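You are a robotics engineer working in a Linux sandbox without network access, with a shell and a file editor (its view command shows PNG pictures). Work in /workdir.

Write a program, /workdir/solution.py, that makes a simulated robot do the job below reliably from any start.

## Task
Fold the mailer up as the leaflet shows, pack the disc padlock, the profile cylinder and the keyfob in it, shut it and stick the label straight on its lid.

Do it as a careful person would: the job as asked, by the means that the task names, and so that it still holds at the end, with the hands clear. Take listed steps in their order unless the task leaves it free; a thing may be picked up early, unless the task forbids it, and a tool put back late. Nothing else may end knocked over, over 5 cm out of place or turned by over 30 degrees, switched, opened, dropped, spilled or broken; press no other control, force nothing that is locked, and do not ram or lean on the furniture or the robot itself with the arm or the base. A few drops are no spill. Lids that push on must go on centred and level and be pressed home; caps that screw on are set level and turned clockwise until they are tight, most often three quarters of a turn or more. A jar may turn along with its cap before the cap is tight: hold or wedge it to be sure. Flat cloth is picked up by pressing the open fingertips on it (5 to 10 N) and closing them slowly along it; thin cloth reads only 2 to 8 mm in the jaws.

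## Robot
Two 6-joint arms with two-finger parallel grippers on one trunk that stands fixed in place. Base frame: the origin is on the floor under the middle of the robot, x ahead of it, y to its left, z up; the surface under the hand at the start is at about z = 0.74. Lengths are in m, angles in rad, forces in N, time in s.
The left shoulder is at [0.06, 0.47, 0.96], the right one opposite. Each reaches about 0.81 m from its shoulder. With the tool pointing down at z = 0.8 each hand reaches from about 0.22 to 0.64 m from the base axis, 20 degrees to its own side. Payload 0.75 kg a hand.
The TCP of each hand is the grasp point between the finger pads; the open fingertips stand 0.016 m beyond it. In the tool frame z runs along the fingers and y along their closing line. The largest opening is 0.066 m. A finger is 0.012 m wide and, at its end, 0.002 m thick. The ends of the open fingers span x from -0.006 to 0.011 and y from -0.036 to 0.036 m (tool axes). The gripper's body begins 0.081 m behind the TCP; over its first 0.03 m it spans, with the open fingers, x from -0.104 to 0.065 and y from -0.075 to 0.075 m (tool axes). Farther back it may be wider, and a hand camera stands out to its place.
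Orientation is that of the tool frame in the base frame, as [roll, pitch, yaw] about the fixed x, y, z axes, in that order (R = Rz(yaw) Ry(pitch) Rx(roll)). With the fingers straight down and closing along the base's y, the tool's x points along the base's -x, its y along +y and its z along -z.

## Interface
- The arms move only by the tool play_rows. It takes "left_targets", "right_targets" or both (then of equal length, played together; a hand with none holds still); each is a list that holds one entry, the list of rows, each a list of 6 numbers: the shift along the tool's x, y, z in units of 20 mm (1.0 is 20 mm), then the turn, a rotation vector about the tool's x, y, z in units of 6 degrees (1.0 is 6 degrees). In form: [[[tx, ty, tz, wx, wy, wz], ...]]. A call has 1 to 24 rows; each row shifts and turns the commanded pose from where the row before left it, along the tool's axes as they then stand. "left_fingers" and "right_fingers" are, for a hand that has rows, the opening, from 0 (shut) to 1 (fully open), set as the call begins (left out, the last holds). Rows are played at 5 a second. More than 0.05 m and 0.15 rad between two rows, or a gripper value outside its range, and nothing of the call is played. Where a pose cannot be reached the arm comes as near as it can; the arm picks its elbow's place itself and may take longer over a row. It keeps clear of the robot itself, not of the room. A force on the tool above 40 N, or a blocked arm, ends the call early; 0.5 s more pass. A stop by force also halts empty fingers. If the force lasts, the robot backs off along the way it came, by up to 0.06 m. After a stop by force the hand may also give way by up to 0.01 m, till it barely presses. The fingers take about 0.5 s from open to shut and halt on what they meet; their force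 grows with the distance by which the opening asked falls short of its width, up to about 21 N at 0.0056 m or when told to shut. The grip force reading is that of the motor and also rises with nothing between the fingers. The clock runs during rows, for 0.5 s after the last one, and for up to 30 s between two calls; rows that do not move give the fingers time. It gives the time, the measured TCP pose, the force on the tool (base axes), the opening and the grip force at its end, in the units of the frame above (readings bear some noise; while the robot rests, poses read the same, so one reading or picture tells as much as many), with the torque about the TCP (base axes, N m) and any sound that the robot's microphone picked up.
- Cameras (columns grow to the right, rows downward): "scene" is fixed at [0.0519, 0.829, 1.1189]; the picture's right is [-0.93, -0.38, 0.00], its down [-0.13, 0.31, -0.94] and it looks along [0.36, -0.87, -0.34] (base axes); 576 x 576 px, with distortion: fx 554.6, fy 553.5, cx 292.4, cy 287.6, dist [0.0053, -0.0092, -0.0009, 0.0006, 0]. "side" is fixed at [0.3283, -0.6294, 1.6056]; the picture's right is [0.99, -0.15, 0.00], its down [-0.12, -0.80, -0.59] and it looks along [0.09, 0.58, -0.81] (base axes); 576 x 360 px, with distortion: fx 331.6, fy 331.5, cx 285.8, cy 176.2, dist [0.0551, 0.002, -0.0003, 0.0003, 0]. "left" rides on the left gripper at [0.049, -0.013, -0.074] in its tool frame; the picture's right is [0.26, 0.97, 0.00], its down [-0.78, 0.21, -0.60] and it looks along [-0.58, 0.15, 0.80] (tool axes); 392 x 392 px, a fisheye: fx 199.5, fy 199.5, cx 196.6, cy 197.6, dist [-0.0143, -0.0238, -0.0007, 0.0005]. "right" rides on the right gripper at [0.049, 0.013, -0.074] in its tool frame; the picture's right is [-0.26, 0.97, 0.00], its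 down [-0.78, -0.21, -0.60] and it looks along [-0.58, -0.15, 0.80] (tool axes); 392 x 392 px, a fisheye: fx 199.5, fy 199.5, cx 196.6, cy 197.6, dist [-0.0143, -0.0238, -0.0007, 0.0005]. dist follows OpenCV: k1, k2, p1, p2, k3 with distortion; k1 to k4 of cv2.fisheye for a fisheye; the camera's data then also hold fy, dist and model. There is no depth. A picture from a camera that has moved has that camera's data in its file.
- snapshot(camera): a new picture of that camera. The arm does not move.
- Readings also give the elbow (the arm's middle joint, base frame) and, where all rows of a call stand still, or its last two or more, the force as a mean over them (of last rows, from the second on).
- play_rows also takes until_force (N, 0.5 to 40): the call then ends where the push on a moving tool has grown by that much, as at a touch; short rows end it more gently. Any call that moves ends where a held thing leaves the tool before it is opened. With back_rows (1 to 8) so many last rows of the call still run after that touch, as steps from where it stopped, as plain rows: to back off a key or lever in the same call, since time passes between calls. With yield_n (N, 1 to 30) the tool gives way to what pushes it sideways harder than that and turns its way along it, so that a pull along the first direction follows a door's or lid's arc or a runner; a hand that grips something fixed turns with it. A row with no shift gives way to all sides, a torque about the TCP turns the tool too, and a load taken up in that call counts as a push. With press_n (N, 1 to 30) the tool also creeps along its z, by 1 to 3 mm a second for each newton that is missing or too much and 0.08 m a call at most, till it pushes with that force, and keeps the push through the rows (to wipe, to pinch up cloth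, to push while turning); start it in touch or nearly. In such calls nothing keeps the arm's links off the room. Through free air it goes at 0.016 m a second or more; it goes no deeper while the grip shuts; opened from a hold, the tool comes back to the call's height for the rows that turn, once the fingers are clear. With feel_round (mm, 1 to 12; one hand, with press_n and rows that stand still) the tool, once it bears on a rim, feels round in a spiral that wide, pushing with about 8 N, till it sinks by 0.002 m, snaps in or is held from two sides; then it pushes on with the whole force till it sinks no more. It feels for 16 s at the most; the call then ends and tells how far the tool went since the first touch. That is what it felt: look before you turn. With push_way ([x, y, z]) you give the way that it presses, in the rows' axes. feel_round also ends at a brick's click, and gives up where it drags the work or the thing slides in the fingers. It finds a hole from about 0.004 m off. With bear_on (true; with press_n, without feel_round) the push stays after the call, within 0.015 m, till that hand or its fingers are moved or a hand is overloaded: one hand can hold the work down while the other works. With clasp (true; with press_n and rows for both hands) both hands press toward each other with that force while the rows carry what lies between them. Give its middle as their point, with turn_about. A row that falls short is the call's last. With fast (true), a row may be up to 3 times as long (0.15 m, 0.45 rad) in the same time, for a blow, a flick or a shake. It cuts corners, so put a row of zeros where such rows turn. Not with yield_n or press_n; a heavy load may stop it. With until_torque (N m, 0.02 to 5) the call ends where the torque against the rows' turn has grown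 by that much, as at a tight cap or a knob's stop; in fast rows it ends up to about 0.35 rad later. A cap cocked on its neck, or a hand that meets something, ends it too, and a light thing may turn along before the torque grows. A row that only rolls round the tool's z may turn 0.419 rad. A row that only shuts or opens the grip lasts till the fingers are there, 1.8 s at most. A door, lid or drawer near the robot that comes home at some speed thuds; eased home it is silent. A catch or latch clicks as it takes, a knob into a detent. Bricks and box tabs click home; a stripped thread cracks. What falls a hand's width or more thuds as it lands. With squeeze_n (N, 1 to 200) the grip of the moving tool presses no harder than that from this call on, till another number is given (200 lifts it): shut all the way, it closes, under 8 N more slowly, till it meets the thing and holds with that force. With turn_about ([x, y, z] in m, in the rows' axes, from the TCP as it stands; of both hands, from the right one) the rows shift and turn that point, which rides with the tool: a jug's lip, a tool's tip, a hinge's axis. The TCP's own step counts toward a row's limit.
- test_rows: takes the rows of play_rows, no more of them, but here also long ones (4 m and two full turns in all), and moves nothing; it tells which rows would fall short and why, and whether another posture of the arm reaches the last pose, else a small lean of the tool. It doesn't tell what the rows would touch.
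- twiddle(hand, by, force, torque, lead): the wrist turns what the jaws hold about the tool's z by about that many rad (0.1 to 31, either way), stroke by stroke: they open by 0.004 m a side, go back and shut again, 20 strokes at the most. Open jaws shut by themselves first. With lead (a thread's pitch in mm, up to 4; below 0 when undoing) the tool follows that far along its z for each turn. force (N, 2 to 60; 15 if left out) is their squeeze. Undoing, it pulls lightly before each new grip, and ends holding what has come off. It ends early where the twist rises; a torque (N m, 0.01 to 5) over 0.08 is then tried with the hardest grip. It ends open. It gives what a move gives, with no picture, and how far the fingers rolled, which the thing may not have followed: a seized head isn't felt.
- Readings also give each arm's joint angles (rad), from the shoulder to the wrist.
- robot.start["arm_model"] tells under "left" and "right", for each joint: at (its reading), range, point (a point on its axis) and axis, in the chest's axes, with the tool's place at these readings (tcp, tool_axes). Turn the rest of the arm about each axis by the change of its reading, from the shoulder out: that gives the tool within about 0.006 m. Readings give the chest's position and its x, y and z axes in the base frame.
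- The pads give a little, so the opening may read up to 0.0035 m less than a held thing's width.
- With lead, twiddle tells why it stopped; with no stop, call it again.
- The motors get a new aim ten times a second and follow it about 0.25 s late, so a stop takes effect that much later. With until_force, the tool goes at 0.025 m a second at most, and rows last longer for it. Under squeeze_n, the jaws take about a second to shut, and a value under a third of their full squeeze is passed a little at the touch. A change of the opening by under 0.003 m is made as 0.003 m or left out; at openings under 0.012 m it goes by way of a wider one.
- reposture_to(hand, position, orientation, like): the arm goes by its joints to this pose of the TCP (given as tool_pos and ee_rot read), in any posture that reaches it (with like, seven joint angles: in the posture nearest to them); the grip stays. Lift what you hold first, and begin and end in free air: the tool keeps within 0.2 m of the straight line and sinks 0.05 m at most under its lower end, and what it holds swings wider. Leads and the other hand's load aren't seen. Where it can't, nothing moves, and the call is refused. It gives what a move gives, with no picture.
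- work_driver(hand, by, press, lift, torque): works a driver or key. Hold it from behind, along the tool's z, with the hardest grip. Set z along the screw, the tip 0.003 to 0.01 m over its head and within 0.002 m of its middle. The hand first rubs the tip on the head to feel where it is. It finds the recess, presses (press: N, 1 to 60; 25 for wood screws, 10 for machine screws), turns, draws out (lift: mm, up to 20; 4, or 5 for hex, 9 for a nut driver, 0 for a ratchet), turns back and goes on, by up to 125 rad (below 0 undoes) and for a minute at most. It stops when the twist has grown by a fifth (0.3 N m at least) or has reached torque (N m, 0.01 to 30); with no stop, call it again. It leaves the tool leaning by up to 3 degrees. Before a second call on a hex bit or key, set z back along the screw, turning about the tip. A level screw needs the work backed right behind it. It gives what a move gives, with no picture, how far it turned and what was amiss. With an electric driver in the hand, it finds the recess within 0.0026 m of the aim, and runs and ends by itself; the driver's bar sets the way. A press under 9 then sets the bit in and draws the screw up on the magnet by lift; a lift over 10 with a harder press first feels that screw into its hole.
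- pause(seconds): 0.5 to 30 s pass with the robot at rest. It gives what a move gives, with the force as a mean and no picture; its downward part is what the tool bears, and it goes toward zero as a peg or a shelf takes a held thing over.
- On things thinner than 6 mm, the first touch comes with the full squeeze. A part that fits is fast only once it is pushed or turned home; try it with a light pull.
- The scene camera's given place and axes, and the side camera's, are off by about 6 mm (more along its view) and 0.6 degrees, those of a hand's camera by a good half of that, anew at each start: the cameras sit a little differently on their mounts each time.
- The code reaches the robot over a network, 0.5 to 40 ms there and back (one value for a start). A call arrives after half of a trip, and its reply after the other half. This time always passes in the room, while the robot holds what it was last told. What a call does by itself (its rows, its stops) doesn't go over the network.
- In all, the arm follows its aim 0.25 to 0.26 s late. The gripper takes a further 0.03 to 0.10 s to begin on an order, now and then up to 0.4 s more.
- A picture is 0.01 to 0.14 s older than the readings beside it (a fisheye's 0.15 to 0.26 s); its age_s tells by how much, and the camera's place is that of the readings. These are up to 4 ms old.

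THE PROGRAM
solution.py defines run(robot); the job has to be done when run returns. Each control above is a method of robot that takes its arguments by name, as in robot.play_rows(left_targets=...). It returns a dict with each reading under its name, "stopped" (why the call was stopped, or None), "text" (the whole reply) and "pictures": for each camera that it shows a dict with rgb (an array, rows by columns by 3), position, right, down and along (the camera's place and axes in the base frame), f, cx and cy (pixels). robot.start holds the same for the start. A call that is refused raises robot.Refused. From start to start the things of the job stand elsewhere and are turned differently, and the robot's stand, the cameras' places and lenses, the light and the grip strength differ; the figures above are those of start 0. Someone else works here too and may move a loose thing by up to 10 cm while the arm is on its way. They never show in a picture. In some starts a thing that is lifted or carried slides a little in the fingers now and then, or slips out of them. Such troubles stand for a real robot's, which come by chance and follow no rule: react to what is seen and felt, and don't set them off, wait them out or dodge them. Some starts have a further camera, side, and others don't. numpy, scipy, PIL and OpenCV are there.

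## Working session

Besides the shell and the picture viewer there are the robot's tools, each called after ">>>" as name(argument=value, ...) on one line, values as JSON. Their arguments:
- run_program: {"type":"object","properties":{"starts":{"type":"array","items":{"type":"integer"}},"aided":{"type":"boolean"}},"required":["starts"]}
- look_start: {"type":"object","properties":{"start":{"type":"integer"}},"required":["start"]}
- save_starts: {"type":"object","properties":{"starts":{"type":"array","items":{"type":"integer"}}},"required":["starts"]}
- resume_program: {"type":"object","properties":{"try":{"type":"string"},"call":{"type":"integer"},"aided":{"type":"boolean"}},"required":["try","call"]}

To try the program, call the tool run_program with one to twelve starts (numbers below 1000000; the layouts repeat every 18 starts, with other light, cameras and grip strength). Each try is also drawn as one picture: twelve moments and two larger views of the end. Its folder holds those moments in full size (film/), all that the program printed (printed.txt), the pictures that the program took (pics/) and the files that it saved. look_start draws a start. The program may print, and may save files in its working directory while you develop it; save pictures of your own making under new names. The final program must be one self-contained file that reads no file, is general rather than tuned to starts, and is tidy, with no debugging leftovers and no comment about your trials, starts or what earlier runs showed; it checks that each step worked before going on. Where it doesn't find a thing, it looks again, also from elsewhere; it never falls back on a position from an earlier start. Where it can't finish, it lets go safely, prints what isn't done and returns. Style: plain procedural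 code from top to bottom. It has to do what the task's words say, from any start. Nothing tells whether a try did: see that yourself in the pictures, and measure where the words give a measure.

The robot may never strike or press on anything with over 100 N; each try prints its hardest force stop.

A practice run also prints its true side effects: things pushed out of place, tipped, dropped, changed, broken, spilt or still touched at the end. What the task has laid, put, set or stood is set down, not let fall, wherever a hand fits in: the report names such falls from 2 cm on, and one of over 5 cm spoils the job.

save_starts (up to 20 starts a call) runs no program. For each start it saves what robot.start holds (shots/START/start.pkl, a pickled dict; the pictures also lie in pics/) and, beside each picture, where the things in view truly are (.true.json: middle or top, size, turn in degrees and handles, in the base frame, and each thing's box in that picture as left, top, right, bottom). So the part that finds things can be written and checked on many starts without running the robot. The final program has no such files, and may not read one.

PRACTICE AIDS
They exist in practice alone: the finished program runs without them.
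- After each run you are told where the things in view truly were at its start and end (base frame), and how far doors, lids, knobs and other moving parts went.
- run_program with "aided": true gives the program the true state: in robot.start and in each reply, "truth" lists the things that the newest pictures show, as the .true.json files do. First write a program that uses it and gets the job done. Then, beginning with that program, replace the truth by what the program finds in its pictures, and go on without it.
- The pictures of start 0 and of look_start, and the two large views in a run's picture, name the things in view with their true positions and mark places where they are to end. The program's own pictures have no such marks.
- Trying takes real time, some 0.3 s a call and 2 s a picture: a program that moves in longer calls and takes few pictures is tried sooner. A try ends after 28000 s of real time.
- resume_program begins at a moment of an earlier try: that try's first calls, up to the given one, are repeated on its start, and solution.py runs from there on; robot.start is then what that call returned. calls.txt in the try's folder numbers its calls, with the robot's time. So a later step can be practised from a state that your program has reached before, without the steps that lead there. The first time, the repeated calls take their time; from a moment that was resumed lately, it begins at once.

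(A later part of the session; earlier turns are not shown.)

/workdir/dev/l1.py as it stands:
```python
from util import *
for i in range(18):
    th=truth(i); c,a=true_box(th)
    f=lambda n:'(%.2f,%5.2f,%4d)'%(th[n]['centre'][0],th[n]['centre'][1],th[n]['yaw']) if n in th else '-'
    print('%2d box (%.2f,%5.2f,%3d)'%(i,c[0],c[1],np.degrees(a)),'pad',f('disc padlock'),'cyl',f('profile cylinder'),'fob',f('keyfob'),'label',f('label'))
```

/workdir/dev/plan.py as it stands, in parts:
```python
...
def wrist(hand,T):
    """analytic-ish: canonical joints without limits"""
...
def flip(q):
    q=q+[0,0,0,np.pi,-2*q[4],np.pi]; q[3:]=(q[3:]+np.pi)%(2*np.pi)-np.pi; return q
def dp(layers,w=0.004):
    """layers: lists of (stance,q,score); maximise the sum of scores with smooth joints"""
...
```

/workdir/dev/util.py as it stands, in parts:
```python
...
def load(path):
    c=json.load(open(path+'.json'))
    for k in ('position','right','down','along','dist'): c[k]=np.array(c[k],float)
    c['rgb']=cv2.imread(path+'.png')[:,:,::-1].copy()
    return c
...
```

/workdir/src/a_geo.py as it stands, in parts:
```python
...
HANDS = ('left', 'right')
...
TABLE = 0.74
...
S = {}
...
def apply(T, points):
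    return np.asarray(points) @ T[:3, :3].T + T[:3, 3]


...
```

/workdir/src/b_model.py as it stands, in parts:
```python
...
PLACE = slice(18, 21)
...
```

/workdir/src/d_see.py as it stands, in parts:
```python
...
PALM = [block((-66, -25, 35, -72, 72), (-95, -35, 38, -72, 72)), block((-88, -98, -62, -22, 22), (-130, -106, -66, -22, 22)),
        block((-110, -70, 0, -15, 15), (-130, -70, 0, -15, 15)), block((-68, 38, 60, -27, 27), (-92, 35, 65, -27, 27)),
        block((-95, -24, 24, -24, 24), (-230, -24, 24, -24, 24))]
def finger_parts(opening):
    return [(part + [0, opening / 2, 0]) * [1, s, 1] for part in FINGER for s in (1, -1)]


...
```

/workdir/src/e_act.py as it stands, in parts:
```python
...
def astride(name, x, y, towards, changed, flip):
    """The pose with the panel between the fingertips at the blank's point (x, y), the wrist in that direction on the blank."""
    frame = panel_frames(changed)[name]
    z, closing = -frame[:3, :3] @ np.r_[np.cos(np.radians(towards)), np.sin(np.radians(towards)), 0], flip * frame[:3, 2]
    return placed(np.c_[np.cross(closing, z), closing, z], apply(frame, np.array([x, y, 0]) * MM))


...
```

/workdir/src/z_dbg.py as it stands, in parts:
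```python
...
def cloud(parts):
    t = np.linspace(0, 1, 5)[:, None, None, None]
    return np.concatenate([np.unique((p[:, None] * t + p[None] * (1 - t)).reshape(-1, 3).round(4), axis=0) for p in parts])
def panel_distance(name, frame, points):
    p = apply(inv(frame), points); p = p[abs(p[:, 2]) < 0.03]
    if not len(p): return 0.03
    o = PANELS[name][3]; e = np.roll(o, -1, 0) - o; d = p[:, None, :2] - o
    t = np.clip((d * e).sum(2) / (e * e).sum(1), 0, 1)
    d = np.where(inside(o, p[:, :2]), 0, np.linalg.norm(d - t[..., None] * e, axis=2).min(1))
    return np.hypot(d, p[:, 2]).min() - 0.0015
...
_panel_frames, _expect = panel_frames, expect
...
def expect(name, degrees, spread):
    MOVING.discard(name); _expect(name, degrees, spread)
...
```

```bash
cd /workdir/src; cat z_dbg.py e_act.py f_fold.py x11.py x13.py fake.py
```

```text
import pickle
np.set_printoptions(precision=4, suppress=True, linewidth=200)
LOG = []
def state(): return {k: pickle.loads(pickle.dumps(v)) for k, v in S.items() if k not in ('robot', 'now')}
WORST = {}
def cloud(parts):
    t = np.linspace(0, 1, 5)[:, None, None, None]
    return np.concatenate([np.unique((p[:, None] * t + p[None] * (1 - t)).reshape(-1, 3).round(4), axis=0) for p in parts])
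def panel_distance(name, frame, points):
    p = apply(inv(frame), points); p = p[abs(p[:, 2]) < 0.03]
    if not len(p): return 0.03
    o = PANELS[name][3]; e = np.roll(o, -1, 0) - o; d = p[:, None, :2] - o
    t = np.clip((d * e).sum(2) / (e * e).sum(1), 0, 1)
    d = np.where(inside(o, p[:, :2]), 0, np.linalg.norm(d - t[..., None] * e, axis=2).min(1))
    return np.hypot(d, p[:, 2]).min() - 0.0015
def clearances(hand, T, opening=None):
    from scipy.spatial import cKDTree
    if 'palm' not in CACHE: CACHE['palm'] = cloud(PALM)
    def fingers(w):
        k = round(w, 3)
        if k not in CACHE: CACHE[k] = cloud(finger_parts(w))
        return CACHE[k]
    f = fingers(width(hand) if opening is None else opening)
    palm = apply(T, CACHE['palm']); allp = np.r_[palm, apply(T, f)]
    key = ('tree', S['q'][OTHER[hand]].tobytes())
    if key not in CACHE: CACHE[key] = cKDTree(apply(aim(OTHER[hand]), np.r_[CACHE['palm'], fingers(width(OTHER[hand]))]))
    out = {'table': palm[:, 2].min() - TABLE, 'slab': np.maximum(allp[:, 0] - 0.18, allp[:, 2] - 0.833).min(),
           'other': CACHE[key].query(allp[::3], distance_upper_bound=0.05)[0].min() - 0.008,
           'feeder': np.max([0.37 - allp[:, 0], allp[:, 1] + 0.21, allp[:, 2] - 0.815], axis=0).min()}
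    tips = np.r_[palm, apply(T, f[f[:, 2] < -0.012])]
    frames = _panel_frames()
    for name in NAMES:
        n = name
        while n and n not in MOVING: n = PANELS[n][0]
        if n or abs(frames[name][2, 2]) > 0.99 and frames[name][2, 3] < TABLE + 0.01: continue
        out[name] = panel_distance(name, frames[name], tips)
    return out
CACHE = {}
MOVING = set()
_panel_frames, _expect = panel_frames, expect
def panel_frames(changed={}):
    MOVING.update(changed); return _panel_frames(changed)
def expect(name, degrees, spread):
    MOVING.discard(name); _expect(name, degrees, spread)
def warn(*a):
    key = (a[0], a[1], S['now']['clock'] // 20)
    if key not in CACHE and CACHE.get('n', 0) < 40: print('  ', S['now']['clock'], *a); CACHE['n'] = CACHE.get('n', 0) + 1
    CACHE[key] = 1
def trace(what, *a):
    if what == 'reach':
        hand, T, q, miss = a
        lim = S['arm'][hand]['range']
        at = np.round(apply(inv(box()) @ T, TIP) * 1000)
        if miss > 0.002: warn('UNREACHABLE', hand, at, round(miss, 4), np.round(q, 2))
        elif (np.minimum(q - lim[:, 0], lim[:, 1] - q) < 0.07).any() or abs(q - S['q'][hand]).max() > 0.45: warn('NEAR LIMIT/JUMP', hand, at, np.round(q, 2), np.round(q - S['q'][hand], 2))
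        elif q[2] < 0.3: warn('STRETCHED', hand, at, np.round(q, 2))
        elif abs(q[4]) < 0.15: warn('SINGULAR', hand, at, np.round(q, 2))
        for k, v in (clearances(hand, T) if 'FAKE' in globals() else {}).items():
            if v < WORST.get((hand, k), (9,))[0]: WORST[hand, k] = (v, np.round(apply(inv(box()) @ T, TIP) * 1000))
    elif what == 'repose' and 'FAKE' in globals():
        hand, q = a
        for t in np.linspace(0, 1, 12):
            T = true_pose(hand, S['q'][hand] + t * (q - S['q'][hand]))
            for k, v in clearances(hand, T).items():
                if v < 0.014: warn('REPOSE ' + k, hand, round(v * 1000), np.round(apply(inv(box()) @ T, TIP) * 1000))
    elif what == 'played':
        for (hand, k), (v, at) in WORST.items():
            if v < (0.02 if k == "table" else 0.008): warn('CLOSE ' + k, hand, round(v * 1000), at)
        WORST.clear()
        r = S['now']
        extra = [l for l in r['text'].split('\n') if l and not l.startswith(('clock', 'left_', 'right_', 'chest', 'left joints', 'right joints', 'stops so far', 'stopped in'))]
        if extra or r['stopped']: print('   !', r['clock'], r['stopped'], extra)
        LOG.append(('move', {k: v for k, v in r.items() if k not in ('pictures', 'truth')}, {h: S['q'][h].copy() for h in HANDS}))
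    elif what == 'picture':
        LOG.append(('picture', a[0], state(), S['now']['clock']))
    elif what == 'fit':
        picture, uv, seen, fits, on_card, mask, wobble = a
        im = cv2.resize(picture['rgb'][:, :, ::-1], None, fx=2, fy=2)
        im[cv2.resize(mask, None, fx=2, fy=2) == 0] //= 2
        for u, f, c in zip(uv[seen], fits[seen], on_card[seen]): cv2.circle(im, (int(u[0] * 2 + 1), int(u[1] * 2 + 1)), 1, ((255, 200, 0) if c else (0, 255, 0)) if f else ((255, 0, 255) if c else (0, 0, 255)), -1)
        S['nfit'] = S.get('nfit', 0) + 1
        cv2.imwrite('fit%03d.jpg' % S['nfit'], im); S['wobble'] = wobble
def dump(): pickle.dump(LOG, open('log.pkl', 'wb'))
def short(n): return n[7:].replace('front wall', 'front').replace('back wall', 'back').replace('tuck flap', 'tuck').replace('lid wing', 'wing')
def brief(A): return ' '.join('%s=%d' % (n if ' ' not in n else ''.join(w[0] for w in n.split()).upper(), round(A[n])) for n in NAMES if n in A and abs(A[n]) > 1.5)
def tell(tag='', cams=('scene', 'left', 'right')):
    t = {}
    for cam in cams:
        r = S['robot'].snapshot(camera=cam); t.update({x['name']: x for x in r.get('truth', [])})
    m = t.get('mailer', {}); S['truth'] = t
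    A = {short(n): v['now'] for n, v in t.items() if 'moves' in v and short(n) in FOLD}
    if 'centre' in m:
        B = pose(m['centre'], rot('z', m['yaw'] + 90))
        for wall, sg in (('back', 1), ('front', -1)):
            for n, v in t.items():
                if wall not in A and n.endswith(wall + ' ear'):
                    c = apply(inv(B), v['centre']) * 1000; e = np.radians(v['now'])
                    A[wall] = np.degrees(np.arctan2(c[2], sg * c[0] - 61.5) - np.arctan2(29.2 * np.sin(e), 34.5))
    LOG.append(('truth', A, m, S['now']['clock']))
    off = '' if not m else '(%d %d %d tilt %d)' % (*np.round((np.array(m['centre'][:2]) - S['x'][PLACE][:2]) * 1000), round(m['yaw'] + 90 - np.degrees(S['x'][PLACE][2])), m['tilt'])
    print(tag, 't%d' % S['now']['clock'], off, brief(A))
    return A
def true_place(things):
    t = {x['name']: x for x in things}; c = np.array(t['mailer']['centre'])
    return c[0], c[1], np.radians(t['mailer']['yaw'] + 90)
def show(hand, tag=''):
    D = gap(aim(hand), where(hand)); r = S['now']
    print(tag, hand[0], '%d: %.0f %.0f %.1f err %.1f %.1f %.1f F %d %d %d w %.0f' % (r['clock'], *apply(inv(box()) @ where(hand), TIP) * 1000, *D[:3] * 1000, *r[hand + '_ft_force'], width(hand) * 1000))






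# ---------------------------------------------------------------- working the card

def leading(R, direction, opening=0.0):
    """The corner of the fingertips that is foremost in that direction."""
    x, y, _ = np.tanh(6 * R.T @ direction)
    return TIP + [x * 0.0055, y * (opening / 2 + 0.001), 0]


def crease(name, changed={}):
    """A point on the panel's crease and the crease's direction."""
    frame = panel_frames(changed)[name]
    return apply(frame, PANELS[name][1]), frame[:3, :3] @ PANELS[name][2]


def on_panel(name, changed, x, y, lift=0.0):
    """Where the blank's point (x, y), lifted off the card's middle plane, is with the panel folded so far (mm)."""
    return apply(panel_frames(changed)[name], np.array([x, y, lift]) * MM)


def hold(hand, x, y, out, back=0, opening=0.05, heading=90):
    """Press the mailer to the table with the fingertips."""
    R = facing(hand, heading, back, out)
    T = placed(R, spot(hand, x, y, 3), leading(R, -UP) * [1, 0, 1])
    travel(hand, nudge(drawn_back(T, 0.07), UP * 0.04))
    go({hand: nudge(T, UP * 0.008)}, {hand: opening})
    go({hand: [T, (T, -UP * 15)]}, step=0.004)


def let_go(hand):
    T = aim(hand)
    go({hand: [T, nudge(T, UP * 0.004), nudge(drawn_back(T, 0.07), UP * 0.04)]})


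def push_braced(hand, stages, **options):
    """Go through the stages (pose, force) while the holding hand pushes the other way, so that the mailer stays."""
    other = OTHER[hand]
    return go({hand: stages, other: [(aim(other), -UP * 15 - force * [0.7, 0.7, 0]) for _, force in stages]}, **options)


def flick(hand, name, x, y, R, shares, degrees, force=7):
    """Raise a panel that lies flat by the friction of a fingertip against its edge; the creases share the turn."""
    point, axis = crease(name)
    edge = on_panel(name, dict.fromkeys(shares, 0), x, y, -1.5)
    outward = unit(edge - point - axis * ((edge - point) @ axis))
    tip = finger_towards(R, outward, OPENING)
    outside = placed(R, edge + outward * 0.006, tip)
    travel(hand, nudge(outside, UP * 0.09))
    go({hand: nudge(outside, UP * 0.006)}, {hand: OPENING})
    go({hand: [outside, (outside, -UP * 6)]}, step=0.004, rest=1)
    sunk = UP * gap(outside, where(hand))[2]
    T = placed(R, edge + sunk, tip)
    push_braced(hand, [(T, -UP * 6 - outward * 9), (T, -UP * 4 - outward * force)], rest=1); show(hand, 'edge')
    stages = []
    for a in (np.r_[1, 3, 5, np.linspace(8, degrees, int(degrees / 6))] if name != 'front' else np.r_[1:20, 20:73:2]):
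        radial = turn(axis * np.radians(a)) @ outward
        T = placed(R, on_panel(name, {n: share * a for n, share in shares.items()}, x, y, -1.5) + sunk, tip)
        stages.append((T, -radial * force + np.cross(axis, radial) * 1.5))
    for k in (8, 6, 8) * (name == 'front'): push_braced(hand, stages[:k]); show(hand, 'lift'); tell('', (hand,)); stages = stages[k:]
    push_braced(hand, stages + [(nudge(T, radial * 0.012 + UP * rise), NO_FORCE) for rise in (0, 0.02)])
    for n, share in shares.items():
        expect(n, share * degrees * 0.52 - 3, 8)


def between(stages, step=8):
    """The stages' rows with others in between, so that no number changes by more than the step."""
    stages = np.array(stages, float)
    return np.concatenate([stages[:1]] + [np.linspace(a, b, int(abs(b - a).max() / step) + 2)[1:] for a, b in zip(stages, stages[1:])])


def finger_towards(R, direction, opening):
    """The tip of the finger that stands on that side."""
    return TIP + [0, np.sign(R[:, 1] @ direction) * opening / 2, 0]


def against(name, changed, x, y, depth, R, tip, slant):
    """The pose in which a finger bears on the panel's outer face: with its tip so far (mm) from the edge's point (x, y),
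    or, where the finger's face leans over the panel, with that face on the edge."""
    frame = panel_frames(changed)[name]
    point, axis = crease(name, changed)
    edge = apply(frame, np.array([x, y, -1.5]) * MM)
    radial, face = (unit(v - axis * (v @ axis)) for v in (edge - point, R @ rot('x', slant * np.sign(tip[1])) @ -UP))
    return placed(R, edge - depth * MM * (face if face @ frame[:3, 2] > 0 else radial), tip)


def insist(hand, T, limit=0.012):
    """Make up for what the card's spring holds the hand back by."""
    lead = np.zeros(3)
    for _ in range(2):
        lead += gap(where(hand), T)[:3]
        go({hand: nudge(T, unit(lead) * min(limit, np.linalg.norm(lead)))}, rest=1)


def close_in(hand, T, opening):
    """Narrow the jaws in small steps while the hand goes to the pose."""
    start, wide = aim(hand), width(hand)
    for t in np.linspace(0, 1, int(np.ceil((wide - opening) / 0.009)) + 1)[1:]:
        go({hand: blend(start, T, t)}, {hand: wide + t * (opening - wide)})


def astride(name, x, y, towards, changed, flip):
    """The pose with the panel between the fingertips at the blank's point (x, y), the wrist in that direction on the blank."""
    frame = panel_frames(changed)[name]
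    z, closing = -frame[:3, :3] @ np.r_[np.cos(np.radians(towards)), np.sin(np.radians(towards)), 0], flip * frame[:3, 2]
    return placed(np.c_[np.cross(closing, z), closing, z], apply(frame, np.array([x, y, 0]) * MM))


def drawn_back(T, distance):
    return T @ pose([0, 0, -distance])


def steer(hand, name, grip, names, stages):
    """Carry a pinched panel so that these creases pass through the stages' angles."""
    return go({hand: [panel_frames(dict(zip(names, degrees)))[name] @ grip for degrees in between(stages, 6)[1:]]})


def wait(seconds):
    S['now'] = S['robot'].pause(seconds=seconds)


def drag(x, y, yaw, at, stance=(0, 10, 15)):
    """Slide the mailer over the table under both hands."""
    start, grips = S['x'][PLACE].copy(), {}
    for hand in HANDS:
        grips[hand] = placed(box()[:3, :3].T @ facing(hand, *stance), spot(hand, *at, 3))
        travel(hand, nudge(grips[hand], UP * 0.09))
    go({hand: nudge(T, UP * 0.004) for hand, T in grips.items()}, dict.fromkeys(HANDS, 0))
    go({hand: [T, (T, -UP * 10)] for hand, T in grips.items()}, step=0.004)
    before = [apply(inv(box()) @ where(hand), TIP) for hand in HANDS]
    paths = {hand: [] for hand in HANDS}
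    for t in np.linspace(0, 1, 9)[1:]:
        last, S['x'][PLACE] = box(), start + t * (np.array([x, y, yaw]) - start)
        for hand, T in grips.items():
            step = apply(box() @ inv(last) @ T, TIP) - apply(T, TIP)
            grips[hand] = nudge(T, step)
            paths[hand].append((grips[hand], -UP * 10 + unit(step) * min(4, np.linalg.norm(step) / 0.001)))
    slack = {hand: unit(gap(path[0][0], path[-1][0])[:3]) * 0.006 for hand, path in paths.items()}
    go({hand: [(nudge(T, slack[hand]), force) for T, force in path] for hand, path in paths.items()}, step=0.012, rest=1)
    after = [apply(where(hand), TIP) - slack[hand] for hand in HANDS]
    yaw = np.angle(complex(*(after[0] - after[1])[:2]) / complex(*(before[0] - before[1])[:2]))
    S['x'][PLACE] = np.r_[(np.mean(after, 0) - turn(yaw * UP) @ np.mean(before, 0))[:2], yaw]
    go({hand: [where(hand), nudge(where(hand), UP * 0.005), nudge(where(hand), UP * 0.09)] for hand in HANDS})
    may_have_slid(0.015)


# ---------------------------------------------------------------- folding

def raise_back_wall():
    hold('right', 165, 50, 35)
    flick('left', 'left wing', 200, 150.6, facing('left', 0, 0, 18), {'left wing': 1}, 90)
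    let_go('right')
    if tell('wing', ('left',)).get('left wing', 0) < 20: dump(); raise SystemExit
    hold('right', -20, 60, 30)
    T = astride('left wing', 195, 125, 88, {'left wing': 50}, 1)
    travel('left', drawn_back(T, 0.08))
    go({'left': T}, {'left': 0.034}, step=0.015)
    go({'left': T}, {'left': 0}, rest=3)
    grip = inv(panel_frames({'left wing': 50})['left wing']) @ T
    names = ('back', 'lid', 'left wing')
    steer('left', 'left wing', grip, names, [(0, 0, 50), (40, 0, 35), (88, 0, 15), (44, 0, 25)])
    let_go('right')
    hold('right', -15, 168, 40)
    steer('left', 'left wing', grip, names, [(44, 0, 25), (90, 0, 10), (130, 0, -12), (153, 0, -28)])
    wait(25); tell('top')
    steer('left', 'left wing', grip, names, [(153, 0, -28), (130, 3, -12), (98, 18, 0), (88, 8, 5)])
    go({'left': aim('left')}, {'left': 0.04}, rest=2)
    go({'left': drawn_back(aim('left'), 0.06)})
    expect('back', 82, 4), expect('lid', 7, 3), expect('left wing', 4, 5)
    for side in HANDS:
        expect(side + ' back ear', -8, 4)
    let_go('right')


def start_front_wall():
    hold('right', -12, 40, 28, 0, 0, 180)
    flick('left', 'front', -128.5, 24, facing('left', -90, 5, 15), {'front': 1}, 72); tell('flicked')
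    let_go('right')


def raise_front_wall():
    hold('right', -15, 165, 40)
    path, opening = [], 0.036
    for degrees, back in between([(25, 8), (90, 10), (147, 20)]):
        R = facing('left', 90, back, -6)
        tip = finger_towards(R, -box()[:3, 0], opening)
        path.append(against('front', {'front': degrees}, -128.5, 28, 12, R, tip, 6))
    ready = nudge(path[0], -box()[:3, 0] * 0.004)
    travel('left', nudge(ready, UP * 0.06))
    go({'left': ready}, {'left': opening})
    go({'left': path}, rest=1); wait(25); tell('over')
    go({'left': path[::-2][:5] + [nudge(path[::-2][4], UP * 0.06)]})
    expect('front', 84, 4)
    for side in HANDS:
        expect(side + ' front ear', -6, 4)


def fold_front_ear(hand):
    name, s = hand + ' front ear', SIDE[hand]
    R = facing(hand, 90, -3, 0)
    tip = finger_towards(R, box()[:3, 0], 0.048)
    path = []
    for degrees, in between([(-32,), (125,)], 12):
        push = panel_frames({name: degrees})[name][:3, 2]
        path.append(placed(R, on_panel(name, {name: degrees}, -108, s * 140, -1.5), tip + leading(R, push) * [1, 0, 0] - TIP * [1, 0, 0]))
    travel(hand, nudge(path[0], UP * 0.07))
    go({hand: path[0]}, {hand: 0.048})
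    go({hand: path}); tell('125')
    T = placed(R, on_panel('front', {}, -108, s * 72, 3))
    close_in(hand, T, 0.01); tell('pinched')
    go({hand: [nudge(T, UP * 0.04)]}, {hand: 0.016})
    expect(name, 90, 6)


def fold_back_ear(hand):
    name, s = hand + ' back ear', SIDE[hand]
    path = []
    for degrees, z, heading, back, out in between([(-33, 32, 90, 7, 56), (35, 30, 75, 20, 55), (80, 26, 60, 34, 46), (120, 22, 45, 42, 33), (163, 18, 45, 42, 32)], 12):
        R = facing(hand, heading, back, out)
        push = panel_frames({name: degrees})[name][:3, 2]
        path.append(placed(R, on_panel(name, {name: degrees}, 61.5 + z, s * 146, -1.5), leading(R, push)))
    travel(hand, nudge(drawn_back(path[0], 0.07), UP * 0.04), -1)
    go({hand: [drawn_back(path[0], 0.03), path[0]]}, {hand: 0})
    go({hand: path}); insist(hand, path[-1]); wait(2)
    go({hand: [path[-2], path[-3], drawn_back(path[-3], 0.11)]})
    expect(name, 90, 6)


def roll_side(hand):
    s = SIDE[hand]
    outer, top, inner = (hand + name for name in (' outer wall', ' wall top', ' inner wall'))
    flick(hand, inner, 0, s * 243, facing(hand, 0, 0, 18), {outer: 0.5, top: 0.25, inner: 0.25}, 90); tell('flicked')
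    path, opening = [], 0.048
    for a, b, back, out in between([(12, 14, 0, 32), (40, 45, 0, 32), (60, 75, 5, 32), (80, 90, 8, 30), (91, 95, 8, 25)]):
        R = facing(hand, 0, back, out)
        tip = finger_towards(R, -s * box()[:3, 1], opening + 0.002)
        path.append(against(inner, {outer: a, top: b / 2, inner: b / 2}, -38, s * 243, 30, R, tip, 23))
    go({hand: [nudge(path[0], UP * 0.06 + s * box()[:3, 1] * 0.006), nudge(path[0], s * box()[:3, 1] * 0.006)]}, {hand: opening})
    go({hand: path[:len(path) // 2]}); tell('half')
    go({hand: path[len(path) // 2:]}); tell('level')
    R = facing(hand, 0, 8, 0)
    outside = finger_towards(R, s * box()[:3, 1], opening)
    go({hand: [placed(R, spot(hand, -38, 105, 42), outside), placed(R, spot(hand, -37, 105, 30), outside)]}, step=0.012); tell('down')
    T = placed(R, spot(hand, -37, 100, 28))
    close_in(hand, T, 0.016); tell('near')
    go({hand: T}, {hand: 0}, rest=3); tell('shut'); print(width(hand))
    go({hand: T}, {hand: 0.022}, rest=1)
    go({hand: drawn_back(T, 0.09)}); tell('open')
    for name in (outer, top, inner):
        expect(name, 90, 3)
def run(robot):
    calibrate(robot)
    shift(0.305, 0.05, (95, 135), 110)
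    raise_back_wall(); tell('back wall')
    shift(0.38, 0.085, (-25, 178))
    start_front_wall()
    if tell().get('front', 0) < 10: return dump()
    view('right'); view('left')
    for hand in HANDS:
        hold(OTHER[hand], -15, 170, 42)
        fold_back_ear(hand); tell('back ear')
        let_go(OTHER[hand])
    raise_front_wall(); tell('front wall')
    for hand in HANDS:
        if hand == 'right': hold('left', -5, 168, 42)
        fold_front_ear(hand); tell('front ear')
        let_go(OTHER[hand])
    view('left')
    if S['share'] < 0.4: return dump()
    hold('right', -20, 150, 42)
    roll_side('left')
    view('left')
    dump()
def run(robot):
    calibrate(robot)
    shift(0.305, 0.05, (95, 135), 110)
    raise_back_wall(); tell('back wall')
    shift(0.40, 0.085, (-25, 178))
    for hand, stance, force in (('left', (-90, 12, 6), 3.5), ('left', (-90, 4, 8), 4)):
        hold(OTHER[hand], -8, 40, 33, 0, 0, 170)
        flick(hand, 'front', -128.5, 22 * SIDE[hand], facing(hand, *stance), {'front': 1}, 72, force)
        let_go(OTHER[hand])
        if tell().get('front', 0) > 10: break
        expect('front', 0, 1); may_have_slid(0.01); withdraw('right'); withdraw('left'); view('left')
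    else:
        hold('right', -8, 40, 33, 0, 0, 170)
        flick('left', 'left front ear', -92, 158.4, facing('left', 0, 0, 14), {'left front ear': 1}, 60); tell('ear')
        flick('left', 'left inner wall', 0, 243, facing('left', 0, 0, 14), {'left outer wall': 0.5, 'left wall top': 0.25, 'left inner wall': 0.25}, 90); tell('side')
        return dump()
    may_have_slid(0.01)
    view('right'); view('left')
    for hand in HANDS:
        hold(OTHER[hand], -15, 170, 42)
        fold_back_ear(hand); tell('back ear')
        let_go(OTHER[hand])
    raise_front_wall(); tell('front wall')
    for hand in HANDS:
        if hand == 'right': hold('left', -5, 168, 42)
        fold_front_ear(hand); tell('front ear')
        let_go(OTHER[hand])
    view('left')
    if S['share'] < 0.4: return dump()
    hold('right', -20, 150, 42)
    roll_side('left')
    view('left')
    dump()
"""Offline dry run: perfect arms, no vision.  usage: fake.py START"""
import sys, pickle, numpy as np
from scipy.spatial.transform import Rotation
sys.path.insert(0,'/workdir/dev'); import util
G={}; exec(compile(open('/workdir/solution.py').read(),'solution.py','exec'),G); S=G['S']
k=int(sys.argv[1]); start=pickle.load(open(f'/workdir/shots/{k}/start.pkl','rb')); th=util.truth(k); start['truth']=list(th.values())
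class R:
    class Refused(Exception): pass
    def __init__(s): s.start=start; s.now=dict(start); s.now['clock']=0; s.calls=0
    def out(s):
        s.calls+=1
        for h in G['HANDS']:
            q=S['q'][h]; T=G['forward'](h,q)[0]
            s.now[h+'_tool_pos']=T[:3,3]; s.now[h+'_ee_rot']=Rotation.from_matrix(T[:3,:3]).as_euler('xyz'); s.now[h+'_joint angles']=np.insert(q,2,0)
        s.now.update(stopped=None,text=''); return dict(s.now)
    def play_rows(s,**a):
        for h in G['HANDS']:
            if h+'_fingers' in a: s.now[h+'_gripper_width']=a[h+'_fingers']*0.066
        s.now['clock']=round(s.now['clock']+0.5+0.2*len(a.get('left_targets',a.get('right_targets'))[0]),1); return s.out()
    def reposture_to(s,hand,position,orientation,like):
        T=G['pose'](position,Rotation.from_euler('xyz',orientation).as_matrix())
        S['q'][hand]=G['inverse'](hand,T,np.delete(like,2))[0]; return s.out()
    def pause(s,seconds): s.now['clock']+=seconds; return s.out()
    def snapshot(s,camera): return dict(s.now,truth=[])
G['FAKE']=True
G['picture_of']=lambda hand:{'hand':hand}
G['fit_mount']=lambda *a:None
G['fit_mailer']=lambda *a,**k:1.0
G['search_blank']=lambda p:(S['x'].__setitem__(G['PLACE'],G['true_place'](start['truth'])),1.0)[1]
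G['dump']=lambda:None
G['tell']=lambda tag='',*a,**k:print('--',tag) or dict(dict.fromkeys(G['NAMES'],90),front=int(sys.argv[2]) if sys.argv[2:] else 90)
G['look']=lambda hand,T=None,*a:T is not None and (G['travel'](hand,T),G['go']({hand:T},{hand:0.066}))
S['share']=1; G['felt']=lambda *a:None
G['show']=lambda *a,**k:None
if 'label' in th: G['CACHE']['feeder']=G['pose'](th['label']['centre'],G['rot']('z',th['label']['yaw']))@G['pose']([0,0.012,0])
r=R(); G['run'](r); print('calls',r.calls,'time',r.now['clock'])
```

View /workdir/start0/pics/000_scene.png

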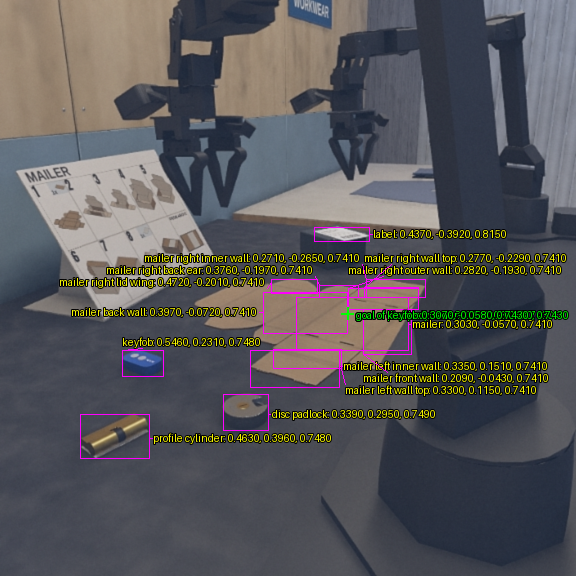

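```bash
cd /workdir; ls v | tail -50; ls runs | tail -8; ls runs/035_start12 runs/035_start12/film; cat dev/lg.py; cat dev/mont.py; cat dev/util.py; python3 dev/l1.py
```

```text
fit039.jpg
fit040.jpg
fit041.jpg
fit042.jpg
fit043.jpg
fit044.jpg
fit045.jpg
fit046.jpg
fit047.jpg
fit048.jpg
fit049.jpg
fit050.jpg
fit051.jpg
fit052.jpg
fit053.jpg
fit054.jpg
fit055.jpg
fit056.jpg
fit057.jpg
fit058.jpg
fit059.jpg
fit060.jpg
fit061.jpg
fit062.jpg
fit063.jpg
fit064.jpg
fit065.jpg
fit066.jpg
fit067.jpg
fit068.jpg
fit069.jpg
fit070.jpg
fit071.jpg
fit072.jpg
fit073.jpg
fit074.jpg
fit075.jpg
fit076.jpg
fit077.jpg
fit078.jpg
fit079.jpg
fit080.jpg
fits.pkl
fits2.pkl
left.png
mount.pkl
rect.npy
right.png
scene.png
side.png
028_start12
029_start12
030_start12
031_start12
032_start12
033_start12
034_start12
035_start12
runs/035_start12:
calls.txt
film
film.png
fit001.jpg
fit002.jpg
fit003.jpg
fit004.jpg
fit005.jpg
fit006.jpg
fit007.jpg
fit008.jpg
fit009.jpg
fit010.jpg
fit011.jpg
fit012.jpg
fit013.jpg
fit014.jpg
fit015.jpg
fit016.jpg
log.pkl
pics
printed.txt
solution.py

runs/035_start12/film:
00_0s.png
01_27s.png
02_44s.png
03_67s.png
04_83s.png
05_110s.png
06_133s.png
07_170s.png
08_200s.png
09_241s.png
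10_271s.png
11_314s.png
import sys,pickle,numpy as np,glob
G={}; d=glob.glob(f'/workdir/runs/{sys.argv[1]}*')[int(sys.argv[4]) if len(sys.argv)>4 else 0]; exec(open(d+'/solution.py').read(),G); S=G['S']
G['trace']=lambda *a:None
L=pickle.load(open(d+'/log.pkl','rb')); t0,t1=float(sys.argv[2]),float(sys.argv[3])
for e in L:
    if e[0]=='picture': S.update(e[2]); G['fit_mailer'](e[1]) if e[3]>36 else 0
    if e[0]=='move' and t0<=e[1]['clock']<=t1:
        S['now']=e[1]; S['q']=e[2]
        for h in G['HANDS']: G['show'](h)
    if e[0]=='truth' and t0<=e[3]<=t1: print(e[3],{k:v for k,v in e[1].items() if abs(v)>0.5})
import sys,cv2,numpy as np,glob
# mont.py OUT COLS SIZE files...
out,cols,size=sys.argv[1],int(sys.argv[2]),int(sys.argv[3]); ims=[]
for f in sys.argv[4:]:
    im=cv2.imread(f); s=size/im.shape[1]; im=cv2.resize(im,None,fx=s,fy=s,interpolation=cv2.INTER_AREA if s<1 else cv2.INTER_CUBIC)
    cv2.putText(im,f.split('/')[-1][:-4],(3,14),0,0.5,(0,255,255),1); ims.append(im)
h=max(i.shape[0] for i in ims); ims=[cv2.copyMakeBorder(i,0,h-i.shape[0],0,size-i.shape[1],0) for i in ims]
while len(ims)%cols: ims.append(ims[0]*0)
cv2.imwrite(out,np.vstack([np.hstack(ims[i:i+cols]) for i in range(0,len(ims),cols)]))
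import numpy as np, cv2, json, pickle
from scipy.spatial.transform import Rotation as Rot
def load(path):
    c=json.load(open(path+'.json'))
    for k in ('position','right','down','along','dist'): c[k]=np.array(c[k],float)
    c['rgb']=cv2.imread(path+'.png')[:,:,::-1].copy()
    return c
def camR(c):
    R=np.stack([c['right'],c['down'],c['along']],1)
    u,_,v=np.linalg.svd(R); return u@v
def proj_cam(c,Q):
    x,y,z=Q[...,0],Q[...,1],Q[...,2]; d=c['dist']
    if c['model']=='fisheye':
        r=np.hypot(x,y)+1e-12; t=np.arctan2(r,z); t=np.minimum(t,1.5); t2=t*t
        td=t*(1+t2*(d[0]+t2*(d[1]+t2*(d[2]+t2*d[3]))))
        a,b=td*x/r,td*y/r
    else:
        z=np.maximum(z,1e-3); x=x/z; y=y/z; r2=np.minimum(x*x+y*y,3); k=1+r2*(d[0]+r2*(d[1]+r2*d[4]))
        a=x*k+2*d[2]*x*y+d[3]*(r2+2*x*x); b=y*k+d[2]*(r2+2*y*y)+2*d[3]*x*y
    return np.stack([c['f']*a+c['cx'],c['fy']*b+c['cy']],-1)
def proj(c,P,R=None,p=None):
    R=camR(c) if R is None else R; p=c['position'] if p is None else p
    return proj_cam(c,(np.asarray(P)-p)@R)
def truth(i):
    th={}
    for c in ['scene','side','left','right']:
        for t in json.load(open(f'/workdir/shots/{i}/pics/000_{c}.true.json'))['things']: th[t['name']]=t
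    return th
def Rz(a): return Rot.from_euler('z',a).as_matrix()
def true_box(th):
    m=th['mailer']; c=np.array(m['centre']); angs=[]
    for n,t in th.items():
        if 'moves' in t and ('wall top' in n or 'inner' in n or 'outer' in n):
            d=np.array(t['centre'])-c; s=1 if 'left' in n else -1
            angs.append(np.arctan2(s*d[1],s*d[0])-np.pi/2)
    return np.array([c[0],c[1],0.7415]),np.mean(angs)
 0 box (0.30,-0.06, -8) pad (0.34, 0.29, 136) cyl (0.46, 0.40,  71) fob (0.55, 0.23, -11) label (0.44,-0.39,-122)
 1 box (0.33, 0.01,-28) pad (0.65, 0.17,  54) cyl (0.37, 0.35, 133) fob (0.60, 0.35, -87) label (0.63,-0.39, -56)
 2 box (0.29,-0.01, 27) pad (0.58, 0.33,  41) cyl (0.44, 0.35, 134) fob (0.49, 0.26, -22) label (0.57,-0.32,-121)
 3 box (0.27, 0.14,-14) pad (0.44, 0.44,  42) cyl (0.48, 0.29, 109) fob (0.60, 0.20, 162) label (0.53,-0.28,-101)
 4 box (0.27, 0.14,-10) pad (0.40, 0.33,  36) cyl (0.43, 0.48, 145) fob (0.56, 0.42, 130) label (0.47,-0.29, -71)
 5 box (0.33, 0.08, 12) pad (0.54, 0.30,  28) cyl (0.52, 0.43,-169) fob (0.65, 0.29,  92) label (0.46,-0.34, -91)
 6 box (0.27,-0.01,-16) pad (0.37, 0.32,  -1) cyl (0.60, 0.25, -83) fob (0.49, 0.14,-140) label (0.53,-0.34,-102)
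 7 box (0.29,-0.01, 36) pad (0.28, 0.34, 102) cyl (0.42, 0.29,  34) fob (0.59, 0.24,  98) label (0.43,-0.37, -93)
 8 box (0.30,-0.04, -3) pad (0.33, 0.38,  69) cyl (0.63, 0.30, -52) fob (0.56, 0.17,   8) label (0.46,-0.37, -82)
 9 box (0.30, 0.05, 10) pad (0.36, 0.40,  43) cyl (0.46, 0.34,   2) fob (0.56, 0.30,-168) label (0.47,-0.32, -57)
10 box (0.30, 0.06,-34) pad (0.46, 0.39,-151) cyl (0.63, 0.40, 115) fob (0.50, 0.30,-157) label (0.47,-0.33, -83)
11 box (0.34, 0.02, 27) pad (0.41, 0.39,  44) cyl (0.48, 0.30,  14) fob (0.68, 0.32, -61) label (0.58,-0.31, -95)
12 box (0.34, 0.00, 25) pad (0.69, 0.41,  -6) cyl (0.54, 0.30, 146) fob (0.68, 0.22,  13) label (0.50,-0.33, -95)
13 box (0.28, 0.02,  3) pad (0.25, 0.35, 103) cyl (0.49, 0.28,  80) fob (0.61, 0.18,  89) label (0.45,-0.35,-114)
14 box (0.30, 0.08,  7) pad (0.53, 0.31,-169) cyl (0.41, 0.32, -10) fob (0.63, 0.39,  85) label (0.61,-0.26,-101)
15 box (0.32, 0.01, 31) pad (0.51, 0.30,  32) cyl (0.26, 0.37,-112) fob (0.63, 0.25,  68) label (0.42,-0.28,-121)
16 box (0.28, 0.03,  1) pad (0.32, 0.39, -54) cyl (0.50, 0.36,  54) fob (0.48, 0.26, -86) label (0.48,-0.38,-125)
17 box (0.28, 0.10,-32) pad (0.46, 0.31,-139) cyl (0.62, 0.41, 127) fob (0.62, 0.21, 121) label (0.52,-0.27, -94)
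```

```bash
cd /workdir; python3 - <<'E'
import pickle,glob
for r in ('033','034','035'):
    L=pickle.load(open(glob.glob(f'runs/{r}*')[0]+'/log.pkl','rb'))
    print(r,[(round(e[1]['clock']),round(e[1]['left_gripper_width']*1000,1),e[1]['left_finger_force']) for e in L if e[0]=='move' and e[1]['left_gripper_width']<0.01 and 40<e[1]['clock']<150])
E
head -5 runs/035_start12/calls.txt; cat dev/p_front.py; cat dev/plan.py
```

```text
033 [(45, 0.0, 24.9), (46, 0.0, 25.3), (49, 0.0, 25.8), (51, 0.0, 25.3), (59, 0.0, 25.5), (60, 0.0, 25.9), (63, 0.0, 26.3), (65, 0.0, 25.9), (113, 1.9, 32.9), (118, 1.8, 32.8), (121, 1.8, 33.2), (127, 1.8, 32.9), (129, 1.8, 32.9), (134, 1.8, 32.8), (136, 1.9, 32.6)]
034 [(45, 0.0, 25.3), (46, 0.0, 25.2), (49, 0.0, 25.4), (51, 0.0, 25.3), (58, 0.0, 26.2), (60, 0.0, 25.3), (62, 0.0, 26.4), (65, 0.0, 25.8), (111, 1.8, 33.1), (116, 1.8, 32.8), (119, 1.8, 32.7), (125, 1.8, 32.8), (127, 1.8, 32.9), (132, 1.8, 32.6), (134, 2.1, 33.1)]
035 [(45, 0.0, 24.9), (47, 0.0, 25.1), (49, 0.0, 25.3), (52, 0.0, 25.6), (59, 0.0, 25.6), (61, 0.0, 25.8), (63, 0.0, 25.4), (66, 0.0, 25.3), (112, 0.0, 26.1), (117, 0.0, 25.9), (120, 0.0, 26.0), (125, 0.0, 25.7), (127, 0.0, 25.9), (133, 0.0, 26.0), (135, 0.0, 25.7)]
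1 1.2 s reposture_to
2 2.7 s reposture_to
3 2.7 s snapshot
4 2.8 s snapshot
5 4.4 s play_rows
from plan import *
from scipy.spatial import cKDTree
S['x'][PLACE]=[0.38,0.085,0]
expect('back',88,1)
def body(T,w): return apply(T,np.r_[cloud(PALM),cloud(finger_parts(w))])
C={w:np.r_[cloud(PALM),cloud(finger_parts(w))] for w in (0,0.066)}
def panels(T,w,changed,skip=()):
    p=C[w]; p=apply(T,p[p[:,2]<-0.012]); F=_panel_frames(changed)
    return min([panel_distance(n,F[n],p) for n in ('back','lid','tuck','left wing','right wing','left back ear','right back ear','front','left front ear','right front ear') if n not in skip]+[p[:,2].min()-TABLE+0.005, np.maximum(p[:,0]-0.18,p[:,2]-0.833).min()])
from plan import _panel_frames
holds=[]
for x,y,h,b,o in itertools.product((-15,0,15,30),(20,45),(0,45,90,135,180,-135,-90,-45),(0,10,20),(10,20,30,40)):
    R=facing('right',h,b,o); T=placed(R,spot('right',x,y,3)); q,miss=wrist('right',T)
    if miss>1e-3 or q[2]<0.45 or q[4]<0.2 or min(abs(q[3:]).max(),abs(flip(q)[3:]).max())>2.85: continue
    c=min(panels(T,0,{'front':a}) for a in (0,35,70))
    if c>0.011: holds.append(((x,y,h,b,o),c,apply(T,C[0])))
print(len(holds))
res=[]
for y,h,b,o in itertools.product((20,35),(90,-90),(5,12),(0,15,28)):
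    R=facing('left',h,b,o); tip=finger_towards(R,np.array([-1,0,0]),0.066)
    Ts=[placed(R,on_panel('front',{'front':a},-128.5,y),tip) for a in (0,35,70)]
    qs=[wrist('left',T)[0] for T in Ts]
    if min(q[4] for q in qs)<0.16 or min(max(abs(f(q)[3:]).max() for q in qs) for f in (flip,lambda q:q))>2.9: continue
    c=min(panels(T,0.066,{},('front',)) for T in Ts)
    tree=cKDTree(np.concatenate([apply(T,C[0.066]) for T in Ts]))
    for s,ch,p in holds:
        d=tree.query(p[::2])[0].min()-0.008
        res.append((round(min(c,ch,d)*1000),s,(y,h,b,o),round(c*1000),round(ch*1000),round(d*1000)))
res.sort(reverse=True)
for r in res[:14]: print(r)
"""stance search helpers"""
import pickle, numpy as np, itertools
exec(open('/workdir/solution.py').read()); FAKE=True
class R_: start=pickle.load(open('/workdir/shots/12/start.pkl','rb'))
begin(R_)
def wrist(hand,T):
    """analytic-ish: canonical joints without limits"""
    arm=S['arm'][hand]; keep=arm['range'].copy(); arm['range'][3:]=[-20,20]
    q,miss=true_joints(hand,T,CACHE.get('seed',np.array([0.6,0.5,1.7,0.3,0.8,0])))
    if miss>1e-3: q,miss=true_joints(hand,T,np.array([0.6,0.5,1.7,1.3,-0.8,0]))
    arm['range'][:]=keep
    if q[4]<0: q=q+[0,0,0,np.pi,-2*q[4],np.pi]
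    q[3:]=(q[3:]+np.pi)%(2*np.pi)-np.pi
    if miss<1e-3: CACHE['seed']=q
    return q,miss
def flip(q):
    q=q+[0,0,0,np.pi,-2*q[4],np.pi]; q[3:]=(q[3:]+np.pi)%(2*np.pi)-np.pi; return q
def dp(layers,w=0.004):
    """layers: lists of (stance,q,score); maximise the sum of scores with smooth joints"""
    cost=-np.array([c[2] for c in layers[0]]); back=[]
    for A,B in zip(layers,layers[1:]):
        qa=np.array([c[1][3:] for c in A]); qb=np.array([c[1][3:] for c in B]); sa=np.array([c[0] for c in A]); sb=np.array([c[0] for c in B])
        dq=abs(qb[:,None]-qa[None]); ds=abs(sb[:,None]-sa[None]); ds[...,0]=np.minimum(ds[...,0],360-ds[...,0])
        t=cost[None]+w*(dq**2).sum(2)+w*(np.radians(ds)**2).sum(2)*2+1e3*(dq.max(2)>0.9)+1e3*(np.sign([c[1][4] for c in B])[:,None]!=np.sign([c[1][4] for c in A])[None])
        back.append(t.argmin(1)); cost=t.min(1)-np.array([c[2] for c in B])
    i=cost.argmin(); out=[layers[-1][i]]
    for L,b in zip(layers[-2::-1],back[::-1]): i=b[i]; out.append(L[i])
    return out[::-1],cost.min()
```

```bash
cd /workdir/dev; cat > p_front2.py <<'E'
from plan import *
from plan import _panel_frames
import sys
S['x'][PLACE]=[float(sys.argv[1]),0.085,0]
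expect('back',80,1)
for h in HANDS: expect(h+' back ear',92,1)
C=np.r_[cloud(PALM),cloud(finger_parts(0.003))]; C=C[C[:,2]<-0.012]
def clear(T,changed):
    p=apply(T,C); F=_panel_frames(changed)
    return min([panel_distance(n,F[n],p) for n in ('back','lid','left wing','left back ear','front')]+[p[:,2].min()-TABLE, np.maximum(p[:,0]-0.18,p[:,2]-0.833).min()])
for fl in (1,-1):
    layers=[]
    for w in (0,20,40,60,80,92,110,130,148):
        L=[]
        for e in (range(50,71,10) if w==0 else range(-50,61 if w<90 else 0,10)):
            if w<30 and e<20: continue
            for t in range(90,171,10):
                ch={'front':w,'left front ear':e}
                T=astride('left front ear',-100,132,t,ch,fl)
                if T[2,2]>-0.45: continue
                c=clear(T,ch)
                if c<0.012: continue
                q,miss=wrist('left',T)
                if miss>1e-3 or q[2]<0.4: continue
                for qq in (q,flip(q)):
                    if abs(qq[3:]).max()<2.9 and abs(qq[4])>0.2 and abs(qq[4])<1.75: L.append(((t*1.0,e*0.5),qq,min(c,0.022)-abs(e)*0.00002))
        layers.append(L)
    print(fl,[len(L) for L in layers])
    if all(layers):
        out,c=dp(layers)
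        print(c)
        for o in out: print(o[0][0],o[0][1]*2,np.round(o[1],2),round(o[2]*1000))
E
time python3 p_front2.py 0.39
```

```text
1 [3, 14, 37, 63, 81, 34, 63, 37, 20]
-0.18525221746068773
90.0 70.0 [ 0.73  0.3   2.29 -2.44 -0.4   0.09] 21
100.0 60.0 [ 0.55  0.34  2.26 -2.15 -0.62 -0.16] 21
110.0 50.0 [ 0.43  0.41  2.21 -2.05 -0.79 -0.11] 21
120.0 30.0 [ 0.33  0.46  2.28 -1.75 -0.87 -0.08] 21
130.0 10.0 [ 0.33  0.44  2.35 -1.59 -0.8   0.25] 22
130.0 -10.0 [ 0.37  0.41  2.45 -1.31 -0.76  0.4 ] 22
120.0 -20.0 [ 0.31  0.48  2.42 -1.3  -0.88  0.69] 22
110.0 -30.0 [ 0.32  0.49  2.4  -1.26 -0.87  1.02] 21
100.0 -40.0 [ 0.37  0.45  2.39 -1.2  -0.75  1.34] 21
-1 [13, 25, 43, 61, 70, 27, 51, 58, 34]
-0.18638675658774342
90.0 50.0 [ 0.49  0.39  2.42  1.64  0.6  -1.05] 21
100.0 40.0 [ 0.36  0.46  2.39  1.6   0.81 -0.87] 21
110.0 30.0 [ 0.3   0.51  2.38  1.64  0.91 -0.64] 21
120.0 20.0 [ 0.29  0.51  2.38  1.66  0.9  -0.3 ] 22
130.0 0.0 [0.34 0.45 2.46 1.86 0.8  0.06] 22
130.0 -10.0 [0.35 0.44 2.45 1.85 0.77 0.37] 22
120.0 -30.0 [0.41 0.43 2.53 2.16 0.79 0.58] 21
110.0 -40.0 [0.44 0.4  2.49 2.14 0.71 0.98] 21
100.0 -40.0 [0.38 0.46 2.42 1.98 0.76 1.3 ] 21
real	0m1.927s
user	0m1.970s
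sys	0m0.064s
```

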